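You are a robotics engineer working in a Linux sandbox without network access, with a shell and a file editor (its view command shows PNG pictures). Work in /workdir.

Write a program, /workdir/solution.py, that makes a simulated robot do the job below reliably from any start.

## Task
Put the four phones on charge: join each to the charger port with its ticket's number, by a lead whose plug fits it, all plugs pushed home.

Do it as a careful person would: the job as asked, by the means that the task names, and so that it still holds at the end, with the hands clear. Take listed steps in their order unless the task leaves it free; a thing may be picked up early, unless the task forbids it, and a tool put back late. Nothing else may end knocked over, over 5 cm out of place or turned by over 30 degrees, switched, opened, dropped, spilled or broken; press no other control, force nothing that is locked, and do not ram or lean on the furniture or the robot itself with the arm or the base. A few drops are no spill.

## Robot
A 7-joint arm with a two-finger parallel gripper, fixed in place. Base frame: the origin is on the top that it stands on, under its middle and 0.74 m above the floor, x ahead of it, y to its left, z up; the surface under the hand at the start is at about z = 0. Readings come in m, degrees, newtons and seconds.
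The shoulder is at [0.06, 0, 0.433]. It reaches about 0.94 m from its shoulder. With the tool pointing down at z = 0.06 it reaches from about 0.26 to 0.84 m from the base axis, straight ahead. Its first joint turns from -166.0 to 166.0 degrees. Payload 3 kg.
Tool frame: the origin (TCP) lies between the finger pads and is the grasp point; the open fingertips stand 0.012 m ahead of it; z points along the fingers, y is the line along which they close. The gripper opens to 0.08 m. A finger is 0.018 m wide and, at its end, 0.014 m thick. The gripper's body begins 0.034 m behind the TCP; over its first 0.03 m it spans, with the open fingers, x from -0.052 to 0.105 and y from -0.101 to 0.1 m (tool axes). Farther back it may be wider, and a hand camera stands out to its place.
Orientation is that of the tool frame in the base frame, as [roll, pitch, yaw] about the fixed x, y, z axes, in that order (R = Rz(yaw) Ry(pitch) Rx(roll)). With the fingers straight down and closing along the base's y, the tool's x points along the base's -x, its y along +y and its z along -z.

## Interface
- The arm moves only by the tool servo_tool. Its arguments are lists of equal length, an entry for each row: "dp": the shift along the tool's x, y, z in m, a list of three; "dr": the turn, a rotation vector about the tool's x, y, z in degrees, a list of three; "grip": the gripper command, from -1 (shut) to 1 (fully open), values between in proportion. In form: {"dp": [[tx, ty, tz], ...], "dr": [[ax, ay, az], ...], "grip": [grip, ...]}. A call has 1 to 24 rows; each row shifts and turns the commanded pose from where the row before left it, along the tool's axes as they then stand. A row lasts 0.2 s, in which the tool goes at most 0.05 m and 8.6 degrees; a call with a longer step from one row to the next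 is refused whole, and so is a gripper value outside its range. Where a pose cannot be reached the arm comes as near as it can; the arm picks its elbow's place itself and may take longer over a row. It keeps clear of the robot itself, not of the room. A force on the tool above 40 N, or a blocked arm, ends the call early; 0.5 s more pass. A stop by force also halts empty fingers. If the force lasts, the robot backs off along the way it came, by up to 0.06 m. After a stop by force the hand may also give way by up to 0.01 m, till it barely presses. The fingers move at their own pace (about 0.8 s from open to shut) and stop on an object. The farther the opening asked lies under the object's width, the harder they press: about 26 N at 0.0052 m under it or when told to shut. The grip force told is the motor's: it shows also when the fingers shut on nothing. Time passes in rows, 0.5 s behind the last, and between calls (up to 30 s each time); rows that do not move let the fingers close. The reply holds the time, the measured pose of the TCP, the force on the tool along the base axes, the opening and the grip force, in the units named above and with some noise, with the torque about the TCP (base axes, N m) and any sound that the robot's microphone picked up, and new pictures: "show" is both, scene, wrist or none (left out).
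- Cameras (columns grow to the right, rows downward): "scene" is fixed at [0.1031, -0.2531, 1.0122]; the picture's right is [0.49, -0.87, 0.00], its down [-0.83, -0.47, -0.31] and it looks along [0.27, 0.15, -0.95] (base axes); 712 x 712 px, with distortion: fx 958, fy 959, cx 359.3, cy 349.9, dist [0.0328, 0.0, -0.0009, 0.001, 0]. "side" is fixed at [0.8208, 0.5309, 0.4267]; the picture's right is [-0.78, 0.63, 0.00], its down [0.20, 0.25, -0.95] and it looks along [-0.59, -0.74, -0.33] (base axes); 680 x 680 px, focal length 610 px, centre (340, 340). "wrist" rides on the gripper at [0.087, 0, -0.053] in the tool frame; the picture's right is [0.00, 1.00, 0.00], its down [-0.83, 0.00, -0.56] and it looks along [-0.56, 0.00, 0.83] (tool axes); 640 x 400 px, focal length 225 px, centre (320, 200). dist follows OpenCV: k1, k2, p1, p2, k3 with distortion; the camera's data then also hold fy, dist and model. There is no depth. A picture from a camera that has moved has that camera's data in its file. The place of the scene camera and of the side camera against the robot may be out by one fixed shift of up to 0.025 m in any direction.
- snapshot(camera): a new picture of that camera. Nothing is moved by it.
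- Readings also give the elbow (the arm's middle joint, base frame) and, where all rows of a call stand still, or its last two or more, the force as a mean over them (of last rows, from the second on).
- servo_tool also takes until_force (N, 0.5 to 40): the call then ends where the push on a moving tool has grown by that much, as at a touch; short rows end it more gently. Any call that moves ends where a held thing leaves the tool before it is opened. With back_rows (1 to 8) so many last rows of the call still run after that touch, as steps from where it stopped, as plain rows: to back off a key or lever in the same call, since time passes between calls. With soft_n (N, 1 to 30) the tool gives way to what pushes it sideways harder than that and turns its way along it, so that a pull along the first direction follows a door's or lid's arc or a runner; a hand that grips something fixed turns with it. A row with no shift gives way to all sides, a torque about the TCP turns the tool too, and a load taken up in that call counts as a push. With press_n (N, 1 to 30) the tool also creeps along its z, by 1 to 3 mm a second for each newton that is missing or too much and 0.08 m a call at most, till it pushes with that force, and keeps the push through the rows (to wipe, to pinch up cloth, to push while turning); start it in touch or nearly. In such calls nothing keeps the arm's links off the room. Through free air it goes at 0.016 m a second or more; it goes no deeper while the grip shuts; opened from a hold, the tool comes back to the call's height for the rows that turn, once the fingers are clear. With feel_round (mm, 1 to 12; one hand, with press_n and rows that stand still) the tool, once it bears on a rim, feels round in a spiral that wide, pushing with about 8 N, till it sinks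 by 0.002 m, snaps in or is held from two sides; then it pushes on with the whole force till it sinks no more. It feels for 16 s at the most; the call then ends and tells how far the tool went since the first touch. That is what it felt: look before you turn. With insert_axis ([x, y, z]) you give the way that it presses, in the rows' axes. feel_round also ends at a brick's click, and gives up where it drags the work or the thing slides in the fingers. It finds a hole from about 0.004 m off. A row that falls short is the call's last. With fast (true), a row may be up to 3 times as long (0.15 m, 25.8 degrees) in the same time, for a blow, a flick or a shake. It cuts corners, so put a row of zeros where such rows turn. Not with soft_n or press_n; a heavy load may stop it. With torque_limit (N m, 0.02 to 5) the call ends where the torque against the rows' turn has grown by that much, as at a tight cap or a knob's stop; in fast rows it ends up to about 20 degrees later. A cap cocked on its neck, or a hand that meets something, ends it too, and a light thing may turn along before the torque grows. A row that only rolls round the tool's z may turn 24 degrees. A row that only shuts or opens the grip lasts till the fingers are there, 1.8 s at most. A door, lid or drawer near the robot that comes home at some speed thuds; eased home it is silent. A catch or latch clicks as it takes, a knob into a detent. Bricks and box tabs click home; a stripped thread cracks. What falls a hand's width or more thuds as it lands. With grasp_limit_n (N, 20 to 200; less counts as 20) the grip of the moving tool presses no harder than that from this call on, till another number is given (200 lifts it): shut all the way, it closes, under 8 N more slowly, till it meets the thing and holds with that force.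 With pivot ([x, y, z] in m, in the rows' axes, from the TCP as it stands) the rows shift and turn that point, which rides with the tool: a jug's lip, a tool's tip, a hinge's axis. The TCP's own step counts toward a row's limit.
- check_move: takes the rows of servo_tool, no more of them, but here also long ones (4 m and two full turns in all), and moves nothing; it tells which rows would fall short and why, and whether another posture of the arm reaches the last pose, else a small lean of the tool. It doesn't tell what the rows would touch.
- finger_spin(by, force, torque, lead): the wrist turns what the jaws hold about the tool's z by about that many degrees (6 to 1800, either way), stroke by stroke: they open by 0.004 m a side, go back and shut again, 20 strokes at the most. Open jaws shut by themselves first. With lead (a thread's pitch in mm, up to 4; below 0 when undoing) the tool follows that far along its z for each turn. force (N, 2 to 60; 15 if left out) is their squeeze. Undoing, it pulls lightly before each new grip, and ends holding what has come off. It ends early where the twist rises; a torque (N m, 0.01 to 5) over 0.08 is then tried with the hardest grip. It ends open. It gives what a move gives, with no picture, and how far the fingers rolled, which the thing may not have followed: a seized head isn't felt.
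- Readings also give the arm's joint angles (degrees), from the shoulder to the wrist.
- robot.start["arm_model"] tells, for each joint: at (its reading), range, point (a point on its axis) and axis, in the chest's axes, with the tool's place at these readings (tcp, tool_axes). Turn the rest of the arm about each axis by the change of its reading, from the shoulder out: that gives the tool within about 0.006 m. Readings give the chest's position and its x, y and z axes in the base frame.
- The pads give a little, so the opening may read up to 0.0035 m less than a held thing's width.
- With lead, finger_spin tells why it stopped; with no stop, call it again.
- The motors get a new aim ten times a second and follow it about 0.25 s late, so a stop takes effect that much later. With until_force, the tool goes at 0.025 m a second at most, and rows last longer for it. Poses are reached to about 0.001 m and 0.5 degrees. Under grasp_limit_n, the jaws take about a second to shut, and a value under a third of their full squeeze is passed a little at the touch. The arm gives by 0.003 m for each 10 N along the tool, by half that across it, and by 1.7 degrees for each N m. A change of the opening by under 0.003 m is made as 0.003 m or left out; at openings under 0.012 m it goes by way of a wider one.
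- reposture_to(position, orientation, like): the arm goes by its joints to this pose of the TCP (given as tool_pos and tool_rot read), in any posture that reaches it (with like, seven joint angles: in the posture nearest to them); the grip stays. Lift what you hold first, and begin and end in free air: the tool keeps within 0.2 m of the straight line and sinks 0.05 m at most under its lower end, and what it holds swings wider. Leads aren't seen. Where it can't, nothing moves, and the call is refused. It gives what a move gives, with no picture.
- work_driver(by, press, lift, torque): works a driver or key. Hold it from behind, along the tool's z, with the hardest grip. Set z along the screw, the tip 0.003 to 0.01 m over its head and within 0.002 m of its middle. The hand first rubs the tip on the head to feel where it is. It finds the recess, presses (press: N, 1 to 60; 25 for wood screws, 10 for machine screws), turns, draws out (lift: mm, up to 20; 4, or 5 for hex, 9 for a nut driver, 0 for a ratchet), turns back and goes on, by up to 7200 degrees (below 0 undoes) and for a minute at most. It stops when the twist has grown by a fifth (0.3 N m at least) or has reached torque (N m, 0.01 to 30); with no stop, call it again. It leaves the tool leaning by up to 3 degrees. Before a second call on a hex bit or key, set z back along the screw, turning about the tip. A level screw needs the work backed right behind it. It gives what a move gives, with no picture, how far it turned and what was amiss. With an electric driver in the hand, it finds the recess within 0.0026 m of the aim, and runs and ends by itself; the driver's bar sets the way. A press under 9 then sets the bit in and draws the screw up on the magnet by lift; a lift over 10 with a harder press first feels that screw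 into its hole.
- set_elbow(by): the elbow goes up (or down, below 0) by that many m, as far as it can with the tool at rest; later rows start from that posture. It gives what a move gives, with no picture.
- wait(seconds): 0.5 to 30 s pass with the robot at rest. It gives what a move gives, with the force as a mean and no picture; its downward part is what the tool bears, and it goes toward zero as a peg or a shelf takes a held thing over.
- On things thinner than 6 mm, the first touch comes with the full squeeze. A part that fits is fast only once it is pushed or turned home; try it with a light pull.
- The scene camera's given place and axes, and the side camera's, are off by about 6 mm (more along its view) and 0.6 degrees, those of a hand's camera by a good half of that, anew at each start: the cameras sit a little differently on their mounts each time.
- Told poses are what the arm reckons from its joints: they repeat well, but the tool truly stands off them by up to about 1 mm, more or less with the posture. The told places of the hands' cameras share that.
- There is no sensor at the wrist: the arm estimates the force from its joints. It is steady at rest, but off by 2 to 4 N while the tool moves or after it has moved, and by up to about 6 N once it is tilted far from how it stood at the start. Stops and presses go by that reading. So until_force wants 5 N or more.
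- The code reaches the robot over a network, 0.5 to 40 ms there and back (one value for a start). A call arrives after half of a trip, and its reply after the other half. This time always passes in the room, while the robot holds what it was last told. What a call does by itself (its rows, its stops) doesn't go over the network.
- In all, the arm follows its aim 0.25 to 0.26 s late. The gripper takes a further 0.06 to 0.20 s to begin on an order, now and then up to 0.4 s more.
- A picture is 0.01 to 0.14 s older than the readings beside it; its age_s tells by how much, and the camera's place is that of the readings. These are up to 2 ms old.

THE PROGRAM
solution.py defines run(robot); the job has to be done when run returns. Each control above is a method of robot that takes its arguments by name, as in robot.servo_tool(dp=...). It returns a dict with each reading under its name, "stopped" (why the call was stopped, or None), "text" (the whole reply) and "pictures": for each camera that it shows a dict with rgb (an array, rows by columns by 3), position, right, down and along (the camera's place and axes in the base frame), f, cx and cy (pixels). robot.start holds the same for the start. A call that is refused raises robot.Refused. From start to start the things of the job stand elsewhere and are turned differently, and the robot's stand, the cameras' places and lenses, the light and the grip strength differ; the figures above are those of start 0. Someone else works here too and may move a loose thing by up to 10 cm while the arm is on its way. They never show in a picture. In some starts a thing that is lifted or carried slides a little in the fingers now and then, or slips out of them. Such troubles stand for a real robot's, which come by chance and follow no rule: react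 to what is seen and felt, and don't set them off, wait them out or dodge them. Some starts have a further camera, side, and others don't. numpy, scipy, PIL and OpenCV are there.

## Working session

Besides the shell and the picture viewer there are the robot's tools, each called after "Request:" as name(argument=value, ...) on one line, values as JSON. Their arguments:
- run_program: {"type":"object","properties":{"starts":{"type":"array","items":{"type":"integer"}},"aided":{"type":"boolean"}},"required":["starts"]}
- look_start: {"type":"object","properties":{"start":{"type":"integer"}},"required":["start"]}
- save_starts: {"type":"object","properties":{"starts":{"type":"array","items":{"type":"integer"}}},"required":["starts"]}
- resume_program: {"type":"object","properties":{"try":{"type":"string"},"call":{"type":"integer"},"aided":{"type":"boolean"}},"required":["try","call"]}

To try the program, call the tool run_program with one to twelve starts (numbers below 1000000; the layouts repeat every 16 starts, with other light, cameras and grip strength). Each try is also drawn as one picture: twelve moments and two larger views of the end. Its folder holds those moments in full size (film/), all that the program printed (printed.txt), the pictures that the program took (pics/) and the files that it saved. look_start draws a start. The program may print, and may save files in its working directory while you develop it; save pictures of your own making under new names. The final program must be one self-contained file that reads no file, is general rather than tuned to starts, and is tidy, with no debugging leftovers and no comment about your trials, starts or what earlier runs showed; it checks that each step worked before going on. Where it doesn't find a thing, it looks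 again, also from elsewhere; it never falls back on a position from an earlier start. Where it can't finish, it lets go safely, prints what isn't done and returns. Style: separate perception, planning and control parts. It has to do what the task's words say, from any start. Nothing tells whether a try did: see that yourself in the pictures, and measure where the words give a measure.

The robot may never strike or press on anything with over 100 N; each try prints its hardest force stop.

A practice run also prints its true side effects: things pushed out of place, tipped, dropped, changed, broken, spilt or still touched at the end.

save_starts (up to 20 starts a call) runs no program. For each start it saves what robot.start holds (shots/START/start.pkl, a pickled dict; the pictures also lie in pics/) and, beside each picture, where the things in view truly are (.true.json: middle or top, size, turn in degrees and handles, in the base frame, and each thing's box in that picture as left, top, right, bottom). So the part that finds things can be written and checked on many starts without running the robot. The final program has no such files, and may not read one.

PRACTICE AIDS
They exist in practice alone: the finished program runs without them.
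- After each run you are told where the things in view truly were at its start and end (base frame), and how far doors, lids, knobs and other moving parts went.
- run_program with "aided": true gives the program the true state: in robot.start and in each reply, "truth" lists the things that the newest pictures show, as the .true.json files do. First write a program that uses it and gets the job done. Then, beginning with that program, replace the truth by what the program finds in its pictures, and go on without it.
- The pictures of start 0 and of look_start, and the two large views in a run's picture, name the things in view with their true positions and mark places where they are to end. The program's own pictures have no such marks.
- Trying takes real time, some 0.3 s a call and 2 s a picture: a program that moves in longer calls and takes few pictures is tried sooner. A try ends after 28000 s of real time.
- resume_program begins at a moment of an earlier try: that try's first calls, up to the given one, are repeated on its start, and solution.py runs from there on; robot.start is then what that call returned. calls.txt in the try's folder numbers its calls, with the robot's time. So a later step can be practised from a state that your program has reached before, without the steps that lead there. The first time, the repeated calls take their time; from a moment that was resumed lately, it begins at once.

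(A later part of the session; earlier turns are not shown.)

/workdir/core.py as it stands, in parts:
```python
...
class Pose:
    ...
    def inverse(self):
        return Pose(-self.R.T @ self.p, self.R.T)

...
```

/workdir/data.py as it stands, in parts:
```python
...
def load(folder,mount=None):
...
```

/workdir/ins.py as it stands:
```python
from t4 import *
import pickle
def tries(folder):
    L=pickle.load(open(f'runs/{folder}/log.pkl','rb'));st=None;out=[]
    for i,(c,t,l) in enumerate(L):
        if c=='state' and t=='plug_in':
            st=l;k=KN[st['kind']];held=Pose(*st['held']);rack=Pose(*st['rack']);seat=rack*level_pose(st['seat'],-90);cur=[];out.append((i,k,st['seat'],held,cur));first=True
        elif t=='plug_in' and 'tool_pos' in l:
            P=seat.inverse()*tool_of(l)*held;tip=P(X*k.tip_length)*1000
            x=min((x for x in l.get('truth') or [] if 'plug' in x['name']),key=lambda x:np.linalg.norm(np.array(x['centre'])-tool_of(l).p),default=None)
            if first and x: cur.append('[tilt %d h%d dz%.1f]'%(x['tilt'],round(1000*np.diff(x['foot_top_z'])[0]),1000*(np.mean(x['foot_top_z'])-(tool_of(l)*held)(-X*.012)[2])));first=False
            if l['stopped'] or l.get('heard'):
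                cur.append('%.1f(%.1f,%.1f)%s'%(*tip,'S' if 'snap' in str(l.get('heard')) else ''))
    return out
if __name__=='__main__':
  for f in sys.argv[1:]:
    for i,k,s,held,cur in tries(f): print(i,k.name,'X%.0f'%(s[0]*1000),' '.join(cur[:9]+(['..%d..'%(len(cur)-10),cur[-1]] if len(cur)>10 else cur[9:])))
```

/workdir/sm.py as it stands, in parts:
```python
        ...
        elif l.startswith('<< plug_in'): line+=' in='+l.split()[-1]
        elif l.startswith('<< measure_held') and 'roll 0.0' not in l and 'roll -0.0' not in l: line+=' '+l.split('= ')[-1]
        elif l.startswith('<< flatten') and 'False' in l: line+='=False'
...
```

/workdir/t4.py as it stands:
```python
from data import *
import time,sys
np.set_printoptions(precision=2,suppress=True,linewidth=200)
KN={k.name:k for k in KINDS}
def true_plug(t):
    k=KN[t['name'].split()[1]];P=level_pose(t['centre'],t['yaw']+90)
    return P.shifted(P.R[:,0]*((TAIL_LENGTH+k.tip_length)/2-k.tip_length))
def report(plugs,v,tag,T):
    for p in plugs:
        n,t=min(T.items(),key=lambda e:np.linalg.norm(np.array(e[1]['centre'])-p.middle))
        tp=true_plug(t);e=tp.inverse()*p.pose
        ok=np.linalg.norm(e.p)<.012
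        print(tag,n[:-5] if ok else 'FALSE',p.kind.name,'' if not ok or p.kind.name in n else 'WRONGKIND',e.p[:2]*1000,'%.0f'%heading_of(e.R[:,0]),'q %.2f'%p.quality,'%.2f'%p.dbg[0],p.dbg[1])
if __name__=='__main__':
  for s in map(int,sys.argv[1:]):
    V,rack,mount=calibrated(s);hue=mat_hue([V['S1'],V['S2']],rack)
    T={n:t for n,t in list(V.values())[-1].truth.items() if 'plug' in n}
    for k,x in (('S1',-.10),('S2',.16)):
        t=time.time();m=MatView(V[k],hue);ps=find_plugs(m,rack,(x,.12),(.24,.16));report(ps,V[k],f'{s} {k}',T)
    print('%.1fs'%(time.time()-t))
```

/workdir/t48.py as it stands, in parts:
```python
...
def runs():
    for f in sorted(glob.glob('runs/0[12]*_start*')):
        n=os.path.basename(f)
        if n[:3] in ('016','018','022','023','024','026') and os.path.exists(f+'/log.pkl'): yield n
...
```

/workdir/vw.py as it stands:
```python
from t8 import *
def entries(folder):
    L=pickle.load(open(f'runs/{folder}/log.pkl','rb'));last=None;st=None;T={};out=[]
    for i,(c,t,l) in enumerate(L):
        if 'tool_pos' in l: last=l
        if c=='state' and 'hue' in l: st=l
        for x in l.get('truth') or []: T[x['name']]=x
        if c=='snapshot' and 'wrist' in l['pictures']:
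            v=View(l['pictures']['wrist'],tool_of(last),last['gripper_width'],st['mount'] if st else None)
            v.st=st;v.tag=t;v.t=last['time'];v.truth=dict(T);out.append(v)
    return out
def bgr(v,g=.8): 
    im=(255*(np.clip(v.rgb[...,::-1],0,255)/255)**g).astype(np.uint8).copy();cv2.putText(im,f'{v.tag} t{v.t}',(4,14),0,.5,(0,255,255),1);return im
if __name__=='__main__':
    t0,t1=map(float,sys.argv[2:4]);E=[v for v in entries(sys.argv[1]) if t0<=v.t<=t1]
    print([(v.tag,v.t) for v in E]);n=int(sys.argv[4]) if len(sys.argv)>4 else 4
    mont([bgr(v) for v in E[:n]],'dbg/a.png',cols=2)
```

```bash
cd /workdir; sed -i "s/<< measure_held/<< plan_search/; s/and 'roll 0.0' not in l and 'roll -0.0' not in l/and (not re.search(r'roll -?0.0',l) or 'phone 2' in l)/" sm.py; python3 sm.py 026_start99 026_start109 026_start101 026_start113 026_start106 | cut -c1-210
```

```text
== 026_start99
 roll_for [phone 2] = -38.0000
32 t19 wide[14, -6]: (0.4066, 0.2038 -87,q0.95) take[8,h-87,at -16]=0.0010 in=True
59 t63 wide[12, -4]: (0.3038, 0.1637 -114,q0.97) take[8,h-114,at -16]=0.0009 in=True
86 t98 wide[10, -13]: (0.3021, 0.2279 -111,q0.97) take[8,h-111,at -16]=0.0009 in=True
113 t136 flat[10, -13]: (0.2498, 0.2482 -112,q0.98) take[8,h-112,at -16]=0.0006 in=True
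137 t173 flat[10, -13]: out in=False LAY_DOWN
173 t225 flat[10, -13]: (0.3841, 0.2087 -55,q0.87) FLATTEN
182 t237 flat[10, -13]: untwist (0.3868, 0.2076 -50,q0.91) TOW PARK(flat,[14, -6]) (0.4728, 0.1717 -40,q0.96) take[8,h-54,at -34]=0.0007 LAY_DOWN
206 t269 wide[6, -4]: (0.6609, 0.0887 -56,q0.98) take[8,h-98,at -34M]=None
216 t279 wide[6, -4]: (0.6607, 0.0886 -56,q0.98) TOW take[6,h-56,along 6]=0.0000
236 t314 wide[6, -4]: (0.5364, 0.1504 -61,q0.98) take[8,h-61,at -34]=0.0001 in=False LAY_DOWN
291 t384 wide[6, -4]: (0.4565, 0.1717 -107,q0.98) FLATTEN=False take[20,h-107,at -17]=0.0010 in=True
335 t442 round[6, -4]: (0.7067, 0.1203 -45,q0.97) take[8,h-73,at -16]=0.0009 in=True
362 t480 flat[10, -13]: (0.4036, 0.1996 -65,q0.96) TOW PARK(flat,[14, -6]) (0.5615, 0.1678 -63,q0.96) take[8,h-63,at -16]=0.0012 LAY_DOWN
385 t515 flat[10, -13]: (0.4036, 0.1998 -65,q0.96) TOW TOW take[6,h2,along 16]=0.0000
410 t552 flat[10, -13]: untwist (0.4014, 0.1887 -47,q0.81) TOW TOW take[6,h-2,along 12]=None
435 t580 flat[10, -13]: (0.4014, 0.1888 -47,q0.82) TOW TOW take[6,h-16,along 14]=None
456 t603 flat[10, -13]: (0.4015, 0.1886 -46,q0.82) TOW TOW take[6,h-20,along 16]=0.0000
481 t639 flat[10, -13]: (0.4561, 0.1826 -33,q0.98) take[8,h-61,at -16M]=0.0003 LAY_DOWN
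505 t670 flat[10, -13]: (0.3793, 0.3238 -10,q0.96) take[8,h-10,at -16]=0.0011 in=True
531 t707 flat[10, -13]: out in=True
559 t741 flat[14, -6]: (0.563, 0.1657 -63,q0.96) take[8,h-63,at -16]=0.0011 in=True
583 t776 round[12, -4]: (0.2147, 0.1147 -117,q0.93) TOW take[6,h-135,along 6]=0.0002
602 t807 round[12, -4]: untwist (0.2649, 0.1474 -118,q0.93) take[8,h-104,at -16]=0.0009 in=True untwist review=True
== 026_start109
 roll_for [phone 2] = -22.0000
29 t20 wide[11, -4]: PARK(round,[11, -4]) (0.3869, 0.2501 -105,q0.95) take[8,h-105,at -16]=0.0012 LAY_DOWN
46 t54 wide[11, -4]: (0.4424, 0.2353 -105,q0.95) take[8,h-105,at -16]=0.0013 in=True
73 t83 round[11, -4]: (0.3405, 0.2093 -92,q0.90) take[8,h-92,at -16]=0.0008 in=True
100 t118 wide[14, -6]: (0.5156, 0.1942 -64,q0.94) take[8,h-64,at -16]=0.0012 in=True
127 t156 wide[8, -5]: (0.6025, 0.3229 -94,q0.97) take[8,h-94,at -16]=0.0013 in=True
154 t192 wide[11, -13]: (0.2161, 0.2126 -55,q0.97) take[8,h-97,at -24M]=0.0000 LAY_DOWN
171 t222 wide[11, -13]: (0.2923, 0.2078 -76,q0.98) take[8,h-76,at -16]=0.0010 in=True
198 t256 flat[11, -13]: (0.1761, 0.1786 -131,q0.93) TOW take[6,h-113,along 6]=0.0006
220 t300 flat[11, -13]: untwist (0.2987, 0.1951 -103,q0.97) take[8,h-103,at -16]=0.0008 in=True
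245 t335 flat[11, -13]: out in=False LAY_DOWN
307 t423 flat[11, -13]: (0.557, 0.1654 -71,q0.96) FLATTEN
324 t446 flat[11, -13]: (0.5663, 0.1726 -74,q0.95) take[8,h-88,at -16]=0.0019 LAY_DOWN
342 t468 flat[11, -13]: (0.4189, 0.2317 -101,q0.94) FLATTEN
351 t483 flat[11, -13]: (0.4168, 0.2297 -104,q0.94) take[8,h-104,at -34]=0.0004 in=False LAY_DOWN
403 t553 flat[11, -13]: untwist (0.2811, 0.2488 -126,q0.98) FLATTEN
413 t570 round[8, -5]: PARK(flat,[14, -6]) (0.5679, 0.2175 -64,q0.94) take[8,h-64,at -16]=0.0009 LAY_DOWN
430 t596 round[8, -5]: (0.6582, 0.3153 -33,q0.96) take[8,h-33,at -16]=0.0005 in=True
457 t628 flat[11, -13]: (0.2811, 0.2477 -128,q0.98) take[8,h-128,at -16]=0.0007 in=True
481 t666 flat[11, -13]: out in=True
499 t690 flat[14, -6]: untwist (0.6029, 0.2005 -68,q0.92) take[8,h-68,at -16]=0.0012 in=True review=True
== 026_start101
 roll_for [phone 2] = -22.0000
29 t19 wide[14, -6]: (0.438, 0.0702 -118,q0.97) take[8,h-118,at -16]=0.0010 in=True
56 t60 wide[11, -4]: (0.3136, -0.0166 -92,q0.94) !!FORCE(64 touch_mat) take[8,h-92,at -16]=0.0008 in=True
85 t98 wide[11, -12]: (0.3012, 0.044 -89,q0.98) take[8,h-89,at -16]=0.0009 in=True
112 t136 wide[8, -4]: PARK(flat,[14, -6]) (0.4885, 0.0314 -129,q0.96) take[8,h-129,at -16]=0.0008 LAY_DOWN
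129 t165 wide[8, -4]: untwist (0.5786, 0.0111 -63,q0.98) take[8,h-63,at -16]=0.0009 in=True
157 t197 round[8, -4]: (0.6341, 0.0238 -65,q0.97) take[8,h-65,at -16]=0.0009 in=True
184 t234 flat[11, -12]: PARK(round,[11, -4]) (0.2569, -0.0182 -90,q0.94) take[20,h-104,at -17]=0.0009 LAY_DOWN
206 t263 flat[11, -12]: untwist (0.2469, 0.0415 -123,q0.98) take[8,h-123,at -16]=0.0012 in=True
231 t296 flat[11, -12]: out in=True untwist
253 t328 flat[14, -6]: (0.4625, 0.0312 -109,q0.92) take[8,h-151,at -16M]=0.0000 LAY_DOWN
270 t359 flat[14, -6]: (0.5186, 0.0587 -91,q0.96) TOW take[6,h-103,along 8]=0.0005
290 t395 flat[14, -6]: (0.5751, 0.0743 -87,q0.91) TOW TOW take[6,h-17,along 22]=0.0001
318 t433 flat[14, -6]: untwist (0.5769, 0.0616 -46,q0.93) take[8,h-46,at -34]=0.0004 in=False LAY_DOWN
384 t526 flat[14, -6]: (0.6115, 0.0363 -87,q0.96) FLATTEN
393 t539 flat[14, -6]: (0.6114, 0.0341 -86,q0.96) take[8,h-86,at -16]=0.0010 in=True
427 t581 round[11, -4]: (0.3153, 0.0166 -97,q0.92) take[8,h-97,at -16]=0.0013 in=True untwist review=True
== 026_start113
 roll_for [phone 2] = -22.0000
29 t19 wide[11, -4]: (0.3922, 0.1866 -115,q0.97)
32 t34 wide[14, -6]: (0.445, 0.2465 -68,q0.96) take[8,h-68,at -16M]=0.0000 LAY_DOWN
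50 t56 wide[14, -6]: (0.4617, 0.2642 -74,q0.96) take[8,h-74,at -16M]=0.0003 LAY_DOWN
68 t78 wide[14, -6]: (0.4609, 0.2575 -82,q0.97) take[8,h-82,at -16]=0.0013 in=True
95 t109 wide[11, -4]: (0.3932, 0.1885 -116,q0.97) TOW TOW take[6,h-119,along 12]=-0.0001
120 t149 wide[11, -4]: (0.3755, 0.2079 -111,q0.98) take[8,h-111,at -16]=0.0013 in=True
147 t179 round[11, -4]: (0.3401, 0.2089 -109,q0.92) take[8,h-109,at -16]=0.0010 in=True
174 t217 wide[10, -13]: (0.2221, 0.1837 -106,q0.98) take[8,h-120,at -16]=0.0009 in=True
201 t263 flat[10, -13]: (0.1709, 0.1991 -137,q0.97) TOW take[6,h38,along 8]=0.0000
221 t316 flat[10, -13]: untwist (0.2802, 0.3127 -138,q0.98) take[8,h-138,at -16]=0.0011 in=True
246 t351 flat[10, -13]: out in=True
269 t379 wide[8, -3]: PARK(flat,[14, -6]) (0.5236, 0.2658 -58,q0.97) take[8,h-58,at -16]=0.0010 LAY_DOWN
286 t409 wide[8, -3]: (0.574, 0.2895 -79,q0.96) take[8,h-79,at -16]=0.0011 in=True
313 t438 flat[14, -6]: (0.4569, 0.2802 -92,q0.94) TOW TOW take[6,h-40,along 18]=0.0000
339 t483 flat[14, -6]: untwist (0.5633, 0.2496 -68,q0.97) take[8,h-68,at -16]=0.0011 in=True
367 t520 round[8, -3]: (0.68, 0.2788 -15,q0.96) take[8,h-15,at -16]=0.0011 in=True review=True
== 026_start106
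 roll_for [phone 2] = -38.0000
33 t19 wide[14, -6]: (0.4327, -0.2408 -126,q0.96) take[8,h-126,at -16]=0.0009 in=True
60 t62 wide[7, -5]: (0.5286, -0.2639 -95,q0.97) TOW PARK(flat,[14, -6]) (0.4643, -0.2933 -141,q0.96) take[8,h-141,at -16]=0.0009 LAY_DOWN
83 t94 wide[7, -5]: (0.5653, -0.2769 -68,q0.85) TOW PARK(round,[7, -5]) (0.5845, -0.275 -101,q0.72) take[8,h-101,at -34]=0.0000 LAY_DOWN
109 t125 wide[7, -5]: (0.565, -0.277 -68,q0.97) TOW PARK(flat,[14, -6]) (0.5141, -0.3273 -129,q0.96) take[8,h-129,at -16]=0.0009 LAY_DOWN
132 t153 wide[7, -5]: (0.5364, -0.2799 -70,q0.98) take[8,h-70,at -16]=0.0012 in=True
159 t184 round[7, -5]: (0.6117, -0.3023 -77,q0.98) take[8,h-77,at -16]=0.0009 in=True
186 t221 wide[10, -11]: (0.3756, -0.0443 -142,q0.96) TOW take[6,h-142,along 10]=0.0000
206 t264 wide[10, -11]: (0.3279, -0.0896 -149,q0.94) take[8,h-149,at -16]=0.0014 in=True
248 t319 wide[11, -4]: (0.2565, -0.1372 -170,q0.98) take[8,h-142,at -16]=0.0010 in=True
275 t355 flat[10, -11]: (0.3363, -0.0029 164,q0.98) take[8,h164,at -16]=0.0011 in=True
299 t396 flat[10, -11]: out in=True untwist
344 t456 round[11, -4]: (0.22, -0.0985 -179,q0.92) take[8,h-151,at -34M]=0.0000 LAY_DOWN
361 t487 round[11, -4]: untwist (0.2862, -0.1347 -134,q0.94) take[8,h-134,at -16]=0.0010 in=True
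386 t516 flat[14, -6]: untwist (0.4601, -0.3164 -109,q0.95) take[8,h-123,at -16]=0.0008 in=True review=True
```

```bash
cd /workdir; export OMP_NUM_THREADS=1; cat > t51.py <<'E'
from t48 import *
from ins import tries
for n in runs():
    for i,k,s,held,cur in tries(n):
        if held.inverse().p[0]<-.026 and s[0]>-.19: print(n,k.name,'%.0f'%(s[0]*1000),cur[0],len(cur),any('S' in c for c in cur))
E
python3 t51.py; python3 sm.py $(cd runs; ls -d 016* 018* 022* 024* 026*) | grep -c "at -34M"; python3 sm.py $(cd runs; ls -d 016* 018* 022* 024* 026*) | grep "FORCE\|SOUND\|NOTFOUND" | cut -c1-200
```

```text
016_start67 wide 17 [tilt 92 h10 dz0.1] 4 True
016_start69 round -118 [tilt 91 h10 dz0.7] 4 True
016_start78 flat 197 [tilt 91 h8 dz-0.5] 4 True
018_start64 round -118 [tilt 82 h17 dz1.1] 17 False
018_start66 wide 51 [tilt 91 h10 dz0.1] 4 True
018_start85 wide 51 [tilt 90 h8 dz0.7] 4 True
022_start73 wide 51 [tilt 90 h8 dz0.0] 4 True
022_start83 wide 51 [tilt 90 h9 dz-0.4] 4 True
023_start86 flat 197 [tilt 96 h12 dz3.5] 15 False
023_start86 flat 197 [tilt 90 h8 dz-0.2] 4 True
023_start89 flat 197 [tilt 83 h14 dz1.6] 12 True
023_start89 wide 51 [tilt 86 h11 dz-0.9] 6 True
023_start90 flat 197 [tilt 91 h9 dz-0.7] 4 True
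023_start90 round 118 [tilt 91 h10 dz0.5] 4 True
023_start90 wide 51 [tilt 85 h14 dz0.5] 15 False
024_start98 wide 51 [tilt 91 h9 dz-0.0] 4 True
026_start101 flat 197 [tilt 89 h9 dz-1.7] 24 False
026_start105 wide 51 [tilt 92 h9 dz0.4] 4 True
026_start105 flat 197 [tilt 73 h20 dz3.0] 15 False
026_start109 flat 197 [tilt 87 h10 dz-1.3] 15 False
026_start128 wide -51 [tilt 83 h16 dz3.5] 15 False
026_start128 wide -51 [tilt 88 h10 dz1.7] 7 False
026_start99 wide 51 [tilt 82 h14 dz1.5] 18 False
7
130 t181 round[7, -5]: PARK(flat,[14, -6]) (0.4981, 0.0011 -91,q0.94) TOW take[6,h-42,along 30]=0.0000 !!SOUND(153 tow pop) untwist review=False
186 t246 wide[14, -6]: (0.3517, 0.014 -102,q0.94) !!FORCE(194 touch_mat) take[8,h-102,at -16]=0.0010 in=True
362 t505 round[11, -4]: (0.3063, -0.0061 -76,q0.87) !!FORCE(369 touch_mat) take[8,h-76,at -5M]=0.0006 LAY_DOWN
506 t666 flat[11, -12]: untwist (0.2421, -0.0535 -104,q0.78) TOW !!FORCE(518 touch_mat) take[6,h-134,along 8]=None
584 t754 flat[11, -12]: untwist (0.242, -0.0526 -103,q0.80) TOW take[6,h-132,along 22]=0.0000 !!SOUND(603 tow pop) untwist review=True
772 t983 flat[14, -6]: (0.6345, 0.0326 -74,q0.97) FLATTEN !!FORCE(783 flatten)
230 t301 flat[14, -6]: (0.43, -0.2558 -122,q0.96) !!FORCE(238 touch_mat) take[8,h-122,at -16]=0.0012 in=True
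310 t365 wide[10, -12]: (0.2655, -0.0242 -115,q0.99) !!FORCE(318 touch_mat) take[8,h-115,at -16]=0.0014 in=True
338 t398 flat[10, -12]: (0.2162, -0.0045 177,q0.99) !!FORCE(346 touch_mat) take[32,h177,at -19]=0.0008 in=True
29 t19 wide[11, -4]: (0.391, 0.1866 -116,q0.98) !!FORCE(37 touch_mat) take[20,h-116,at -17]=0.0012 in=True
137 t175 flat[11, -13]: (0.1694, 0.1988 -138,q0.98) !!FORCE(144 touch_mat) take[32,h-110,at -37M]=None
59 t66 round[11, -4]: (0.3373, 0.2583 -79,q0.95) !!FORCE(67 touch_mat) take[8,h-79,at -16]=0.0011 in=True
29 t19 wide[11, -4]: PARK(round,[11, -4]) (0.3667, 0.0512 -117,q0.96) take[8,h-117,at -16]=0.0009 !!FORCE(39 park) LAY_DOWN
97 t116 round[11, -4]: untwist NOTFOUND TOW take[6,h-100,along 2]=0.0000
151 t167 round[11, -4]: untwist NOTFOUND TOW take[6,h-82,along 2]=0.0000
205 t219 round[11, -4]: untwist NOTFOUND TOW take[6,h-77,along 2]=0.0000
259 t272 round[11, -4]: untwist NOTFOUND TOW take[6,h-78,along 2]=0.0006
544 t655 round[11, -4]: NOTFOUND TOW take[6,h-78,along 2]=0.0000
597 t701 round[11, -4]: untwist NOTFOUND TOW take[6,h-73,along 2]=0.0008
687 t785 round[11, -4]: untwist NOTFOUND TOW !!FORCE(737 touch_mat) take[6,h-127,along 18]=0.0007
744 t835 round[11, -4]: NOTFOUND TOW take[6,h-139,along 10]=0.0000
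797 t883 round[11, -4]: untwist NOTFOUND TOW take[6,h153,along 20]=None
847 t928 round[11, -4]: NOTFOUND TOW take[6,h-150,along 12]=None
905 t979 round[11, -4]: untwist NOTFOUND TOW take[6,h-126,along 2]=0.0005
959 t1024 round[11, -4]: NOTFOUND TOW take[6,h-119,along 6]=None review=False
86 t104 wide[10, -12]: (0.3017, 0.2283 -112,q0.98) !!FORCE(94 touch_mat) take[8,h-112,at -16]=0.0010 in=True
242 t289 flat[10, -12]: (0.2812, -0.0915 -158,q0.99) TOW !!FORCE(262 touch_mat) take[6,h-161,along 4]=0.0004
421 t456 flat[10, -12]: (0.2945, -0.1126 -155,q0.98) !!FORCE(439 touch_mat) take[20,h-155,at -35]=None
471 t495 flat[10, -12]: untwist (0.2825, -0.0877 -156,q0.99) !!FORCE(490 touch_mat) take[20,h-156,at -35]=None
72 t84 wide[11, -4]: (0.32, 0.1433 -118,q0.96) !!FORCE(80 touch_mat) take[20,h-104,at -17]=0.0011 in=True
168 t205 wide[11, -4]: (0.4104, -0.1261 -138,q0.88) TOW take[6,h-138,along 8]=0.0002 !!SOUND(182 tow pop) review=False
257 t304 wide[10, -12]: PARK(wide,[11, -4]) (0.4296, -0.1216 -162,q0.90) TOW take[6,h-152,along 6]=0.0000 !!SOUND(271 tow pop) untwist review=False
532 t647 wide[11, -4]: untwist (0.4362, -0.1045 -155,q0.80) take[8,h-155,at -16]=0.0005 LAY_DOWN !!SOUND(546 lay_down pop) review=False
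56 t60 wide[11, -4]: (0.3136, -0.0166 -92,q0.94) !!FORCE(64 touch_mat) take[8,h-92,at -16]=0.0008 in=True
345 t452 flat[11, -13]: (0.1756, -0.0211 -132,q0.97) TOW !!FORCE(356 tow) take[25,h-139,along 10]=None
521 t674 flat[11, -13]: untwist (0.5633, 0.0654 -41,q0.94) !!FORCE(532 take) take[8,h-41,at -16M]=0.0034 LAY_DOWN
611 t793 flat[11, -13]: !!SOUND(612 untwist thud) untwist (0.478, 0.0385 -82,q0.77) FLATTEN
646 t841 flat[11, -13]: !!SOUND(654 find thud) (0.2843, 0.1623 134,q0.97) take[8,h134,at -16]=0.0007 LAY_DOWN
674 t884 flat[11, -13]: (0.2857, 0.1165 -165,q0.99) FLATTEN !!FORCE(684 flatten)
160 t209 flat[10, -12]: (0.2163, -0.0037 -172,q0.98) !!FORCE(167 touch_mat) take[8,h-144,at -34M]=0.0010 LAY_DOWN
229 t322 flat[10, -12]: (0.3648, -0.1189 -139,q0.89) FLATTEN=False take[8,h-167,at -16]=0.0011 !!SOUND(242 carry pop) in=True review=False
492 t673 wide[11, -4]: (0.3994, -0.1307 -57,q0.89) TOW take[6,h-83,along 10]=0.0005 !!SOUND(514 tow pop) review=False
722 t1000 wide[11, -4]: untwist (0.3677, -0.0878 -152,q0.89) !!FORCE(733 take) take[8,h-152,at -16]=0.0015 LAY_DOWN
```

```bash
cd /workdir; grep -B3 -A3 "^64 touch_mat" runs/026_start101/log.txt | cut -c1-220; grep -B3 -A2 "^356 tow" runs/026_start105/log.txt | cut -c1-220; grep -B2 -A2 "^532 take" runs/026_start105/log.txt | cut -c1-220; grep -h "passed its limit\|blocked" runs/02[2-6]*/log.txt | cut -c1-200 | head -30
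```

```text
<< find  = [mat,Plug(wide,[0.3136, -0.0166, 0.004],-92,q0.94)]
62 take t 72.1 [0.3145, -0.0118, 0.0428] [-180.0, -8.2, -92.0] F [-0.7, 0.0, 1.7] w 0.0229  
63 touch_mat t 73.0 [0.3132, -0.0117, 0.0198] [-179.9, -7.9, -92.4] F [-0.1, 0.9, 1.0] w 0.0229  
64 touch_mat t 75.7 [0.3139, -0.0121, 0.0137] [-179.9, -7.9, -92.4] F [1.3, -0.1, 1.4] w 0.0229  stopped in row 11: the force on the tool passed its limit at 40 N (the
<< touch_mat  = 0.0006
65 take t 76.4 [0.3142, -0.0121, 0.0147] [-179.9, -7.9, -92.4] F [0.7, -0.6, 0.8] w 0.0229  
66 take t 77.5 [0.3142, -0.0121, 0.0145] [-179.9, -7.9, -92.4] F [0.7, -0.6, 0.9] w 0.0146  
352 find snapshot
<< find  = [mat,Plug(flat,[0.1756, -0.0211, 0.004],-132,q0.97)]
>> tow [End(flat,[11, -13]),Plug(flat,[0.1756, -0.0211, 0.004],-132,q0.97),1] call 352 t 462.2
356 tow t 465.5 [0.307, 0.0206, 0.1781] [179.5, -34.0, -89.6] F [-2.0, -1.0, 0.2] w 0.0797  stopped in row 2: the arm was blocked (arm near the robot's body); the
358 tow t 466.4 [0.2877, 0.0399, 0.1538] [-179.8, -34.0, -90.0] F [1.5, 0.8, 0.8] w 0.0797  
359 tow snapshot
<< touch_mat  = 0.0038
531 take t 687.0 [0.5597, 0.0679, 0.0169] [-179.8, -7.8, -41.4] F [-0.6, 1.0, 1.9] w 0.0185  
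532 take t 688.2 [0.5614, 0.0732, 0.0203] [-179.5, -7.5, -41.4] F [0.6, -0.6, 0.2] w 0.0108  stopped in row 1: the force on the tool passed its limit at 47 N (the 
<< take [End(flat,[11, -13]),Grip(lean 8,h-41,at -16M,cost 3.0),0.0010] = 0.0034
533 advance t 689.5 [0.5498, 0.0833, 0.0602] [-179.4, -7.6, -41.3] F [-1.9, 0.5, -1.8] w 0.0108  
67 touch_mat t 83.6 [0.3363, 0.2629, 0.0135] [-179.9, -7.9, -78.3] F [0.2, 1.5, 0.0] w 0.0159  stopped in row 10: the force on the tool passed its limit at 40 N (the
39 park t 41.4 [0.3666, 0.0546, 0.018] [179.8, -8.2, -117.2] F [-1.2, -1.2, -0.4] w 0.0084  stopped in row 3: the force on the tool passed its limit at 40 N (the 
737 touch_mat t 828.0 [0.3067, 0.1407, 0.0134] [180.0, -6.2, -127.4] F [-0.9, -0.3, -0.7] w 0.0143  stopped in row 12: the force on the tool passed its limit at 40 N (the
94 touch_mat t 124.0 [0.3032, 0.2328, 0.0136] [179.9, -8.2, -111.6] F [-0.1, 1.2, 1.6] w 0.0231  stopped in row 11: the force on the tool passed its limit at 40 N (the
37 touch_mat t 38.8 [0.4189, 0.0321, 0.0146] [180.0, -19.9, -116.8] F [-0.6, 0.6, 0.2] w 0.023  stopped in row 12: the force on the tool passed its limit at 40 N (the
317 take t 401.6 [0.6233, -0.0162, 0.0233] [-179.6, -19.8, -56.7] F [-1.1, -1.3, -0.8] w 0.0  stopped in row 1: the force on the tool passed its limit at 40 N (the 
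262 touch_mat t 300.4 [0.3163, -0.077, 0.0131] [-179.9, -6.1, -160.7] F [1.7, 0.0, -0.7] w 0.0141  stopped in row 10: the force on the tool passed its limit at 40 N (the
439 touch_mat t 467.7 [0.3168, -0.1023, 0.0142] [179.9, -20.1, -155.4] F [1.4, 0.7, -2.3] w 0.0125  stopped in row 13: the force on the tool passed its limit at 40 N (the
490 touch_mat t 511.0 [0.3048, -0.0776, 0.0144] [179.9, -19.9, -155.4] F [0.5, 0.7, 0.9] w 0.0131  stopped in row 15: the force on the tool passed its limit at 40 N (the
80 touch_mat t 99.0 [0.3219, 0.149, 0.0146] [-179.8, -19.9, -103.9] F [-0.5, -0.3, -1.6] w 0.0281  stopped in row 12: the force on the tool passed its limit at 40 N (the
64 touch_mat t 75.7 [0.3139, -0.0121, 0.0137] [-179.9, -7.9, -92.4] F [1.3, -0.1, 1.4] w 0.0229  stopped in row 11: the force on the tool passed its limit at 40 N (the
356 tow t 465.5 [0.307, 0.0206, 0.1781] [179.5, -34.0, -89.6] F [-2.0, -1.0, 0.2] w 0.0797  stopped in row 2: the arm was blocked (arm near the robot's body); the
532 take t 688.2 [0.5614, 0.0732, 0.0203] [-179.5, -7.5, -41.4] F [0.6, -0.6, 0.2] w 0.0108  stopped in row 1: the force on the tool passed its limit at 47 N (the 
684 flatten t 898.5 [0.321, 0.1256, 0.1454] [179.5, -0.3, -165.3] F [-1.0, 1.2, -0.7] w 0.0  stopped in row 6: the arm was blocked (arm near the robot's body); the
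167 touch_mat t 225.4 [0.2384, 0.0001, 0.0135] [179.9, -7.7, -144.0] F [-3.6, 0.9, -0.8] w 0.0234  stopped in row 12: the force on the tool passed its limit at 40 N (the
733 take t 1014.8 [0.3728, -0.086, 0.0149] [-179.9, -7.9, -151.9] F [-0.1, 1.2, 0.5] w 0.0074  stopped in row 1: the force on the tool passed its limit at 40 N (the 
```

```bash
cd /workdir; python3 - <<'E'
import pickle
L=pickle.load(open('runs/026_start105/log.pkl','rb'))
for i,(c,t,l) in enumerate(L):
    if c!='state' and 'blocked' in str(l.get('stopped')):
        print(l['stopped']); 
        for c2,t2,l2 in L[i-3:i+2]:
            if 'joint angles' in l2: print(t2,l2['tool_pos'],l2['joint angles'],l2.get('elbow'))
E
ls runs/026_start105; cat runs/026_start105/printed.txt
```

```text
stopped in row 2: the arm was blocked (arm near the robot's body); the commanded pose is now the measured one
find [0.3111, 0.0177, 0.1821] [-12.9, -4.9, 30.1, 170.9, -54.1, 37.8, -22.8] [0.112, 0.0309, 0.754]
tow [0.307, 0.0206, 0.1781] [-12.7, -3.8, 30.5, 170.9, -54.9, 37.9, -21.2] [0.1181, 0.03, 0.7531]
tow [0.2877, 0.0399, 0.1538] [-11.2, 3.3, 32.3, 169.9, -61.4, 38.6, -9.6] [0.1551, 0.026, 0.7439]
stopped in row 6: the arm was blocked (arm near the robot's body); the commanded pose is now the measured one
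flatten [0.2839, 0.1235, 0.0331] [-13.1, 40.7, 19.8, 150.4, -125.4, 15.4, 114.2] [0.3242, -0.033, 0.622]
flatten [0.284, 0.1238, 0.0201] [-27.2, 47.4, 28.7, 151.0, -123.5, 24.8, 104.9] [0.329, -0.094, 0.5941]
flatten [0.284, 0.1238, 0.0201] [-27.2, 47.4, 28.7, 151.0, -123.5, 24.8, 104.9] [0.329, -0.094, 0.5941]
flatten [0.321, 0.1256, 0.1454] [-15.6, 10.0, 25.7, 168.6, -55.1, 4.8, 50.1] [0.193, -0.0001, 0.731]
calls.txt
film
film.png
log.pkl
log.txt
pics
printed.txt
solution.py
Not done: no plug is home in the phone with ticket 2.
```

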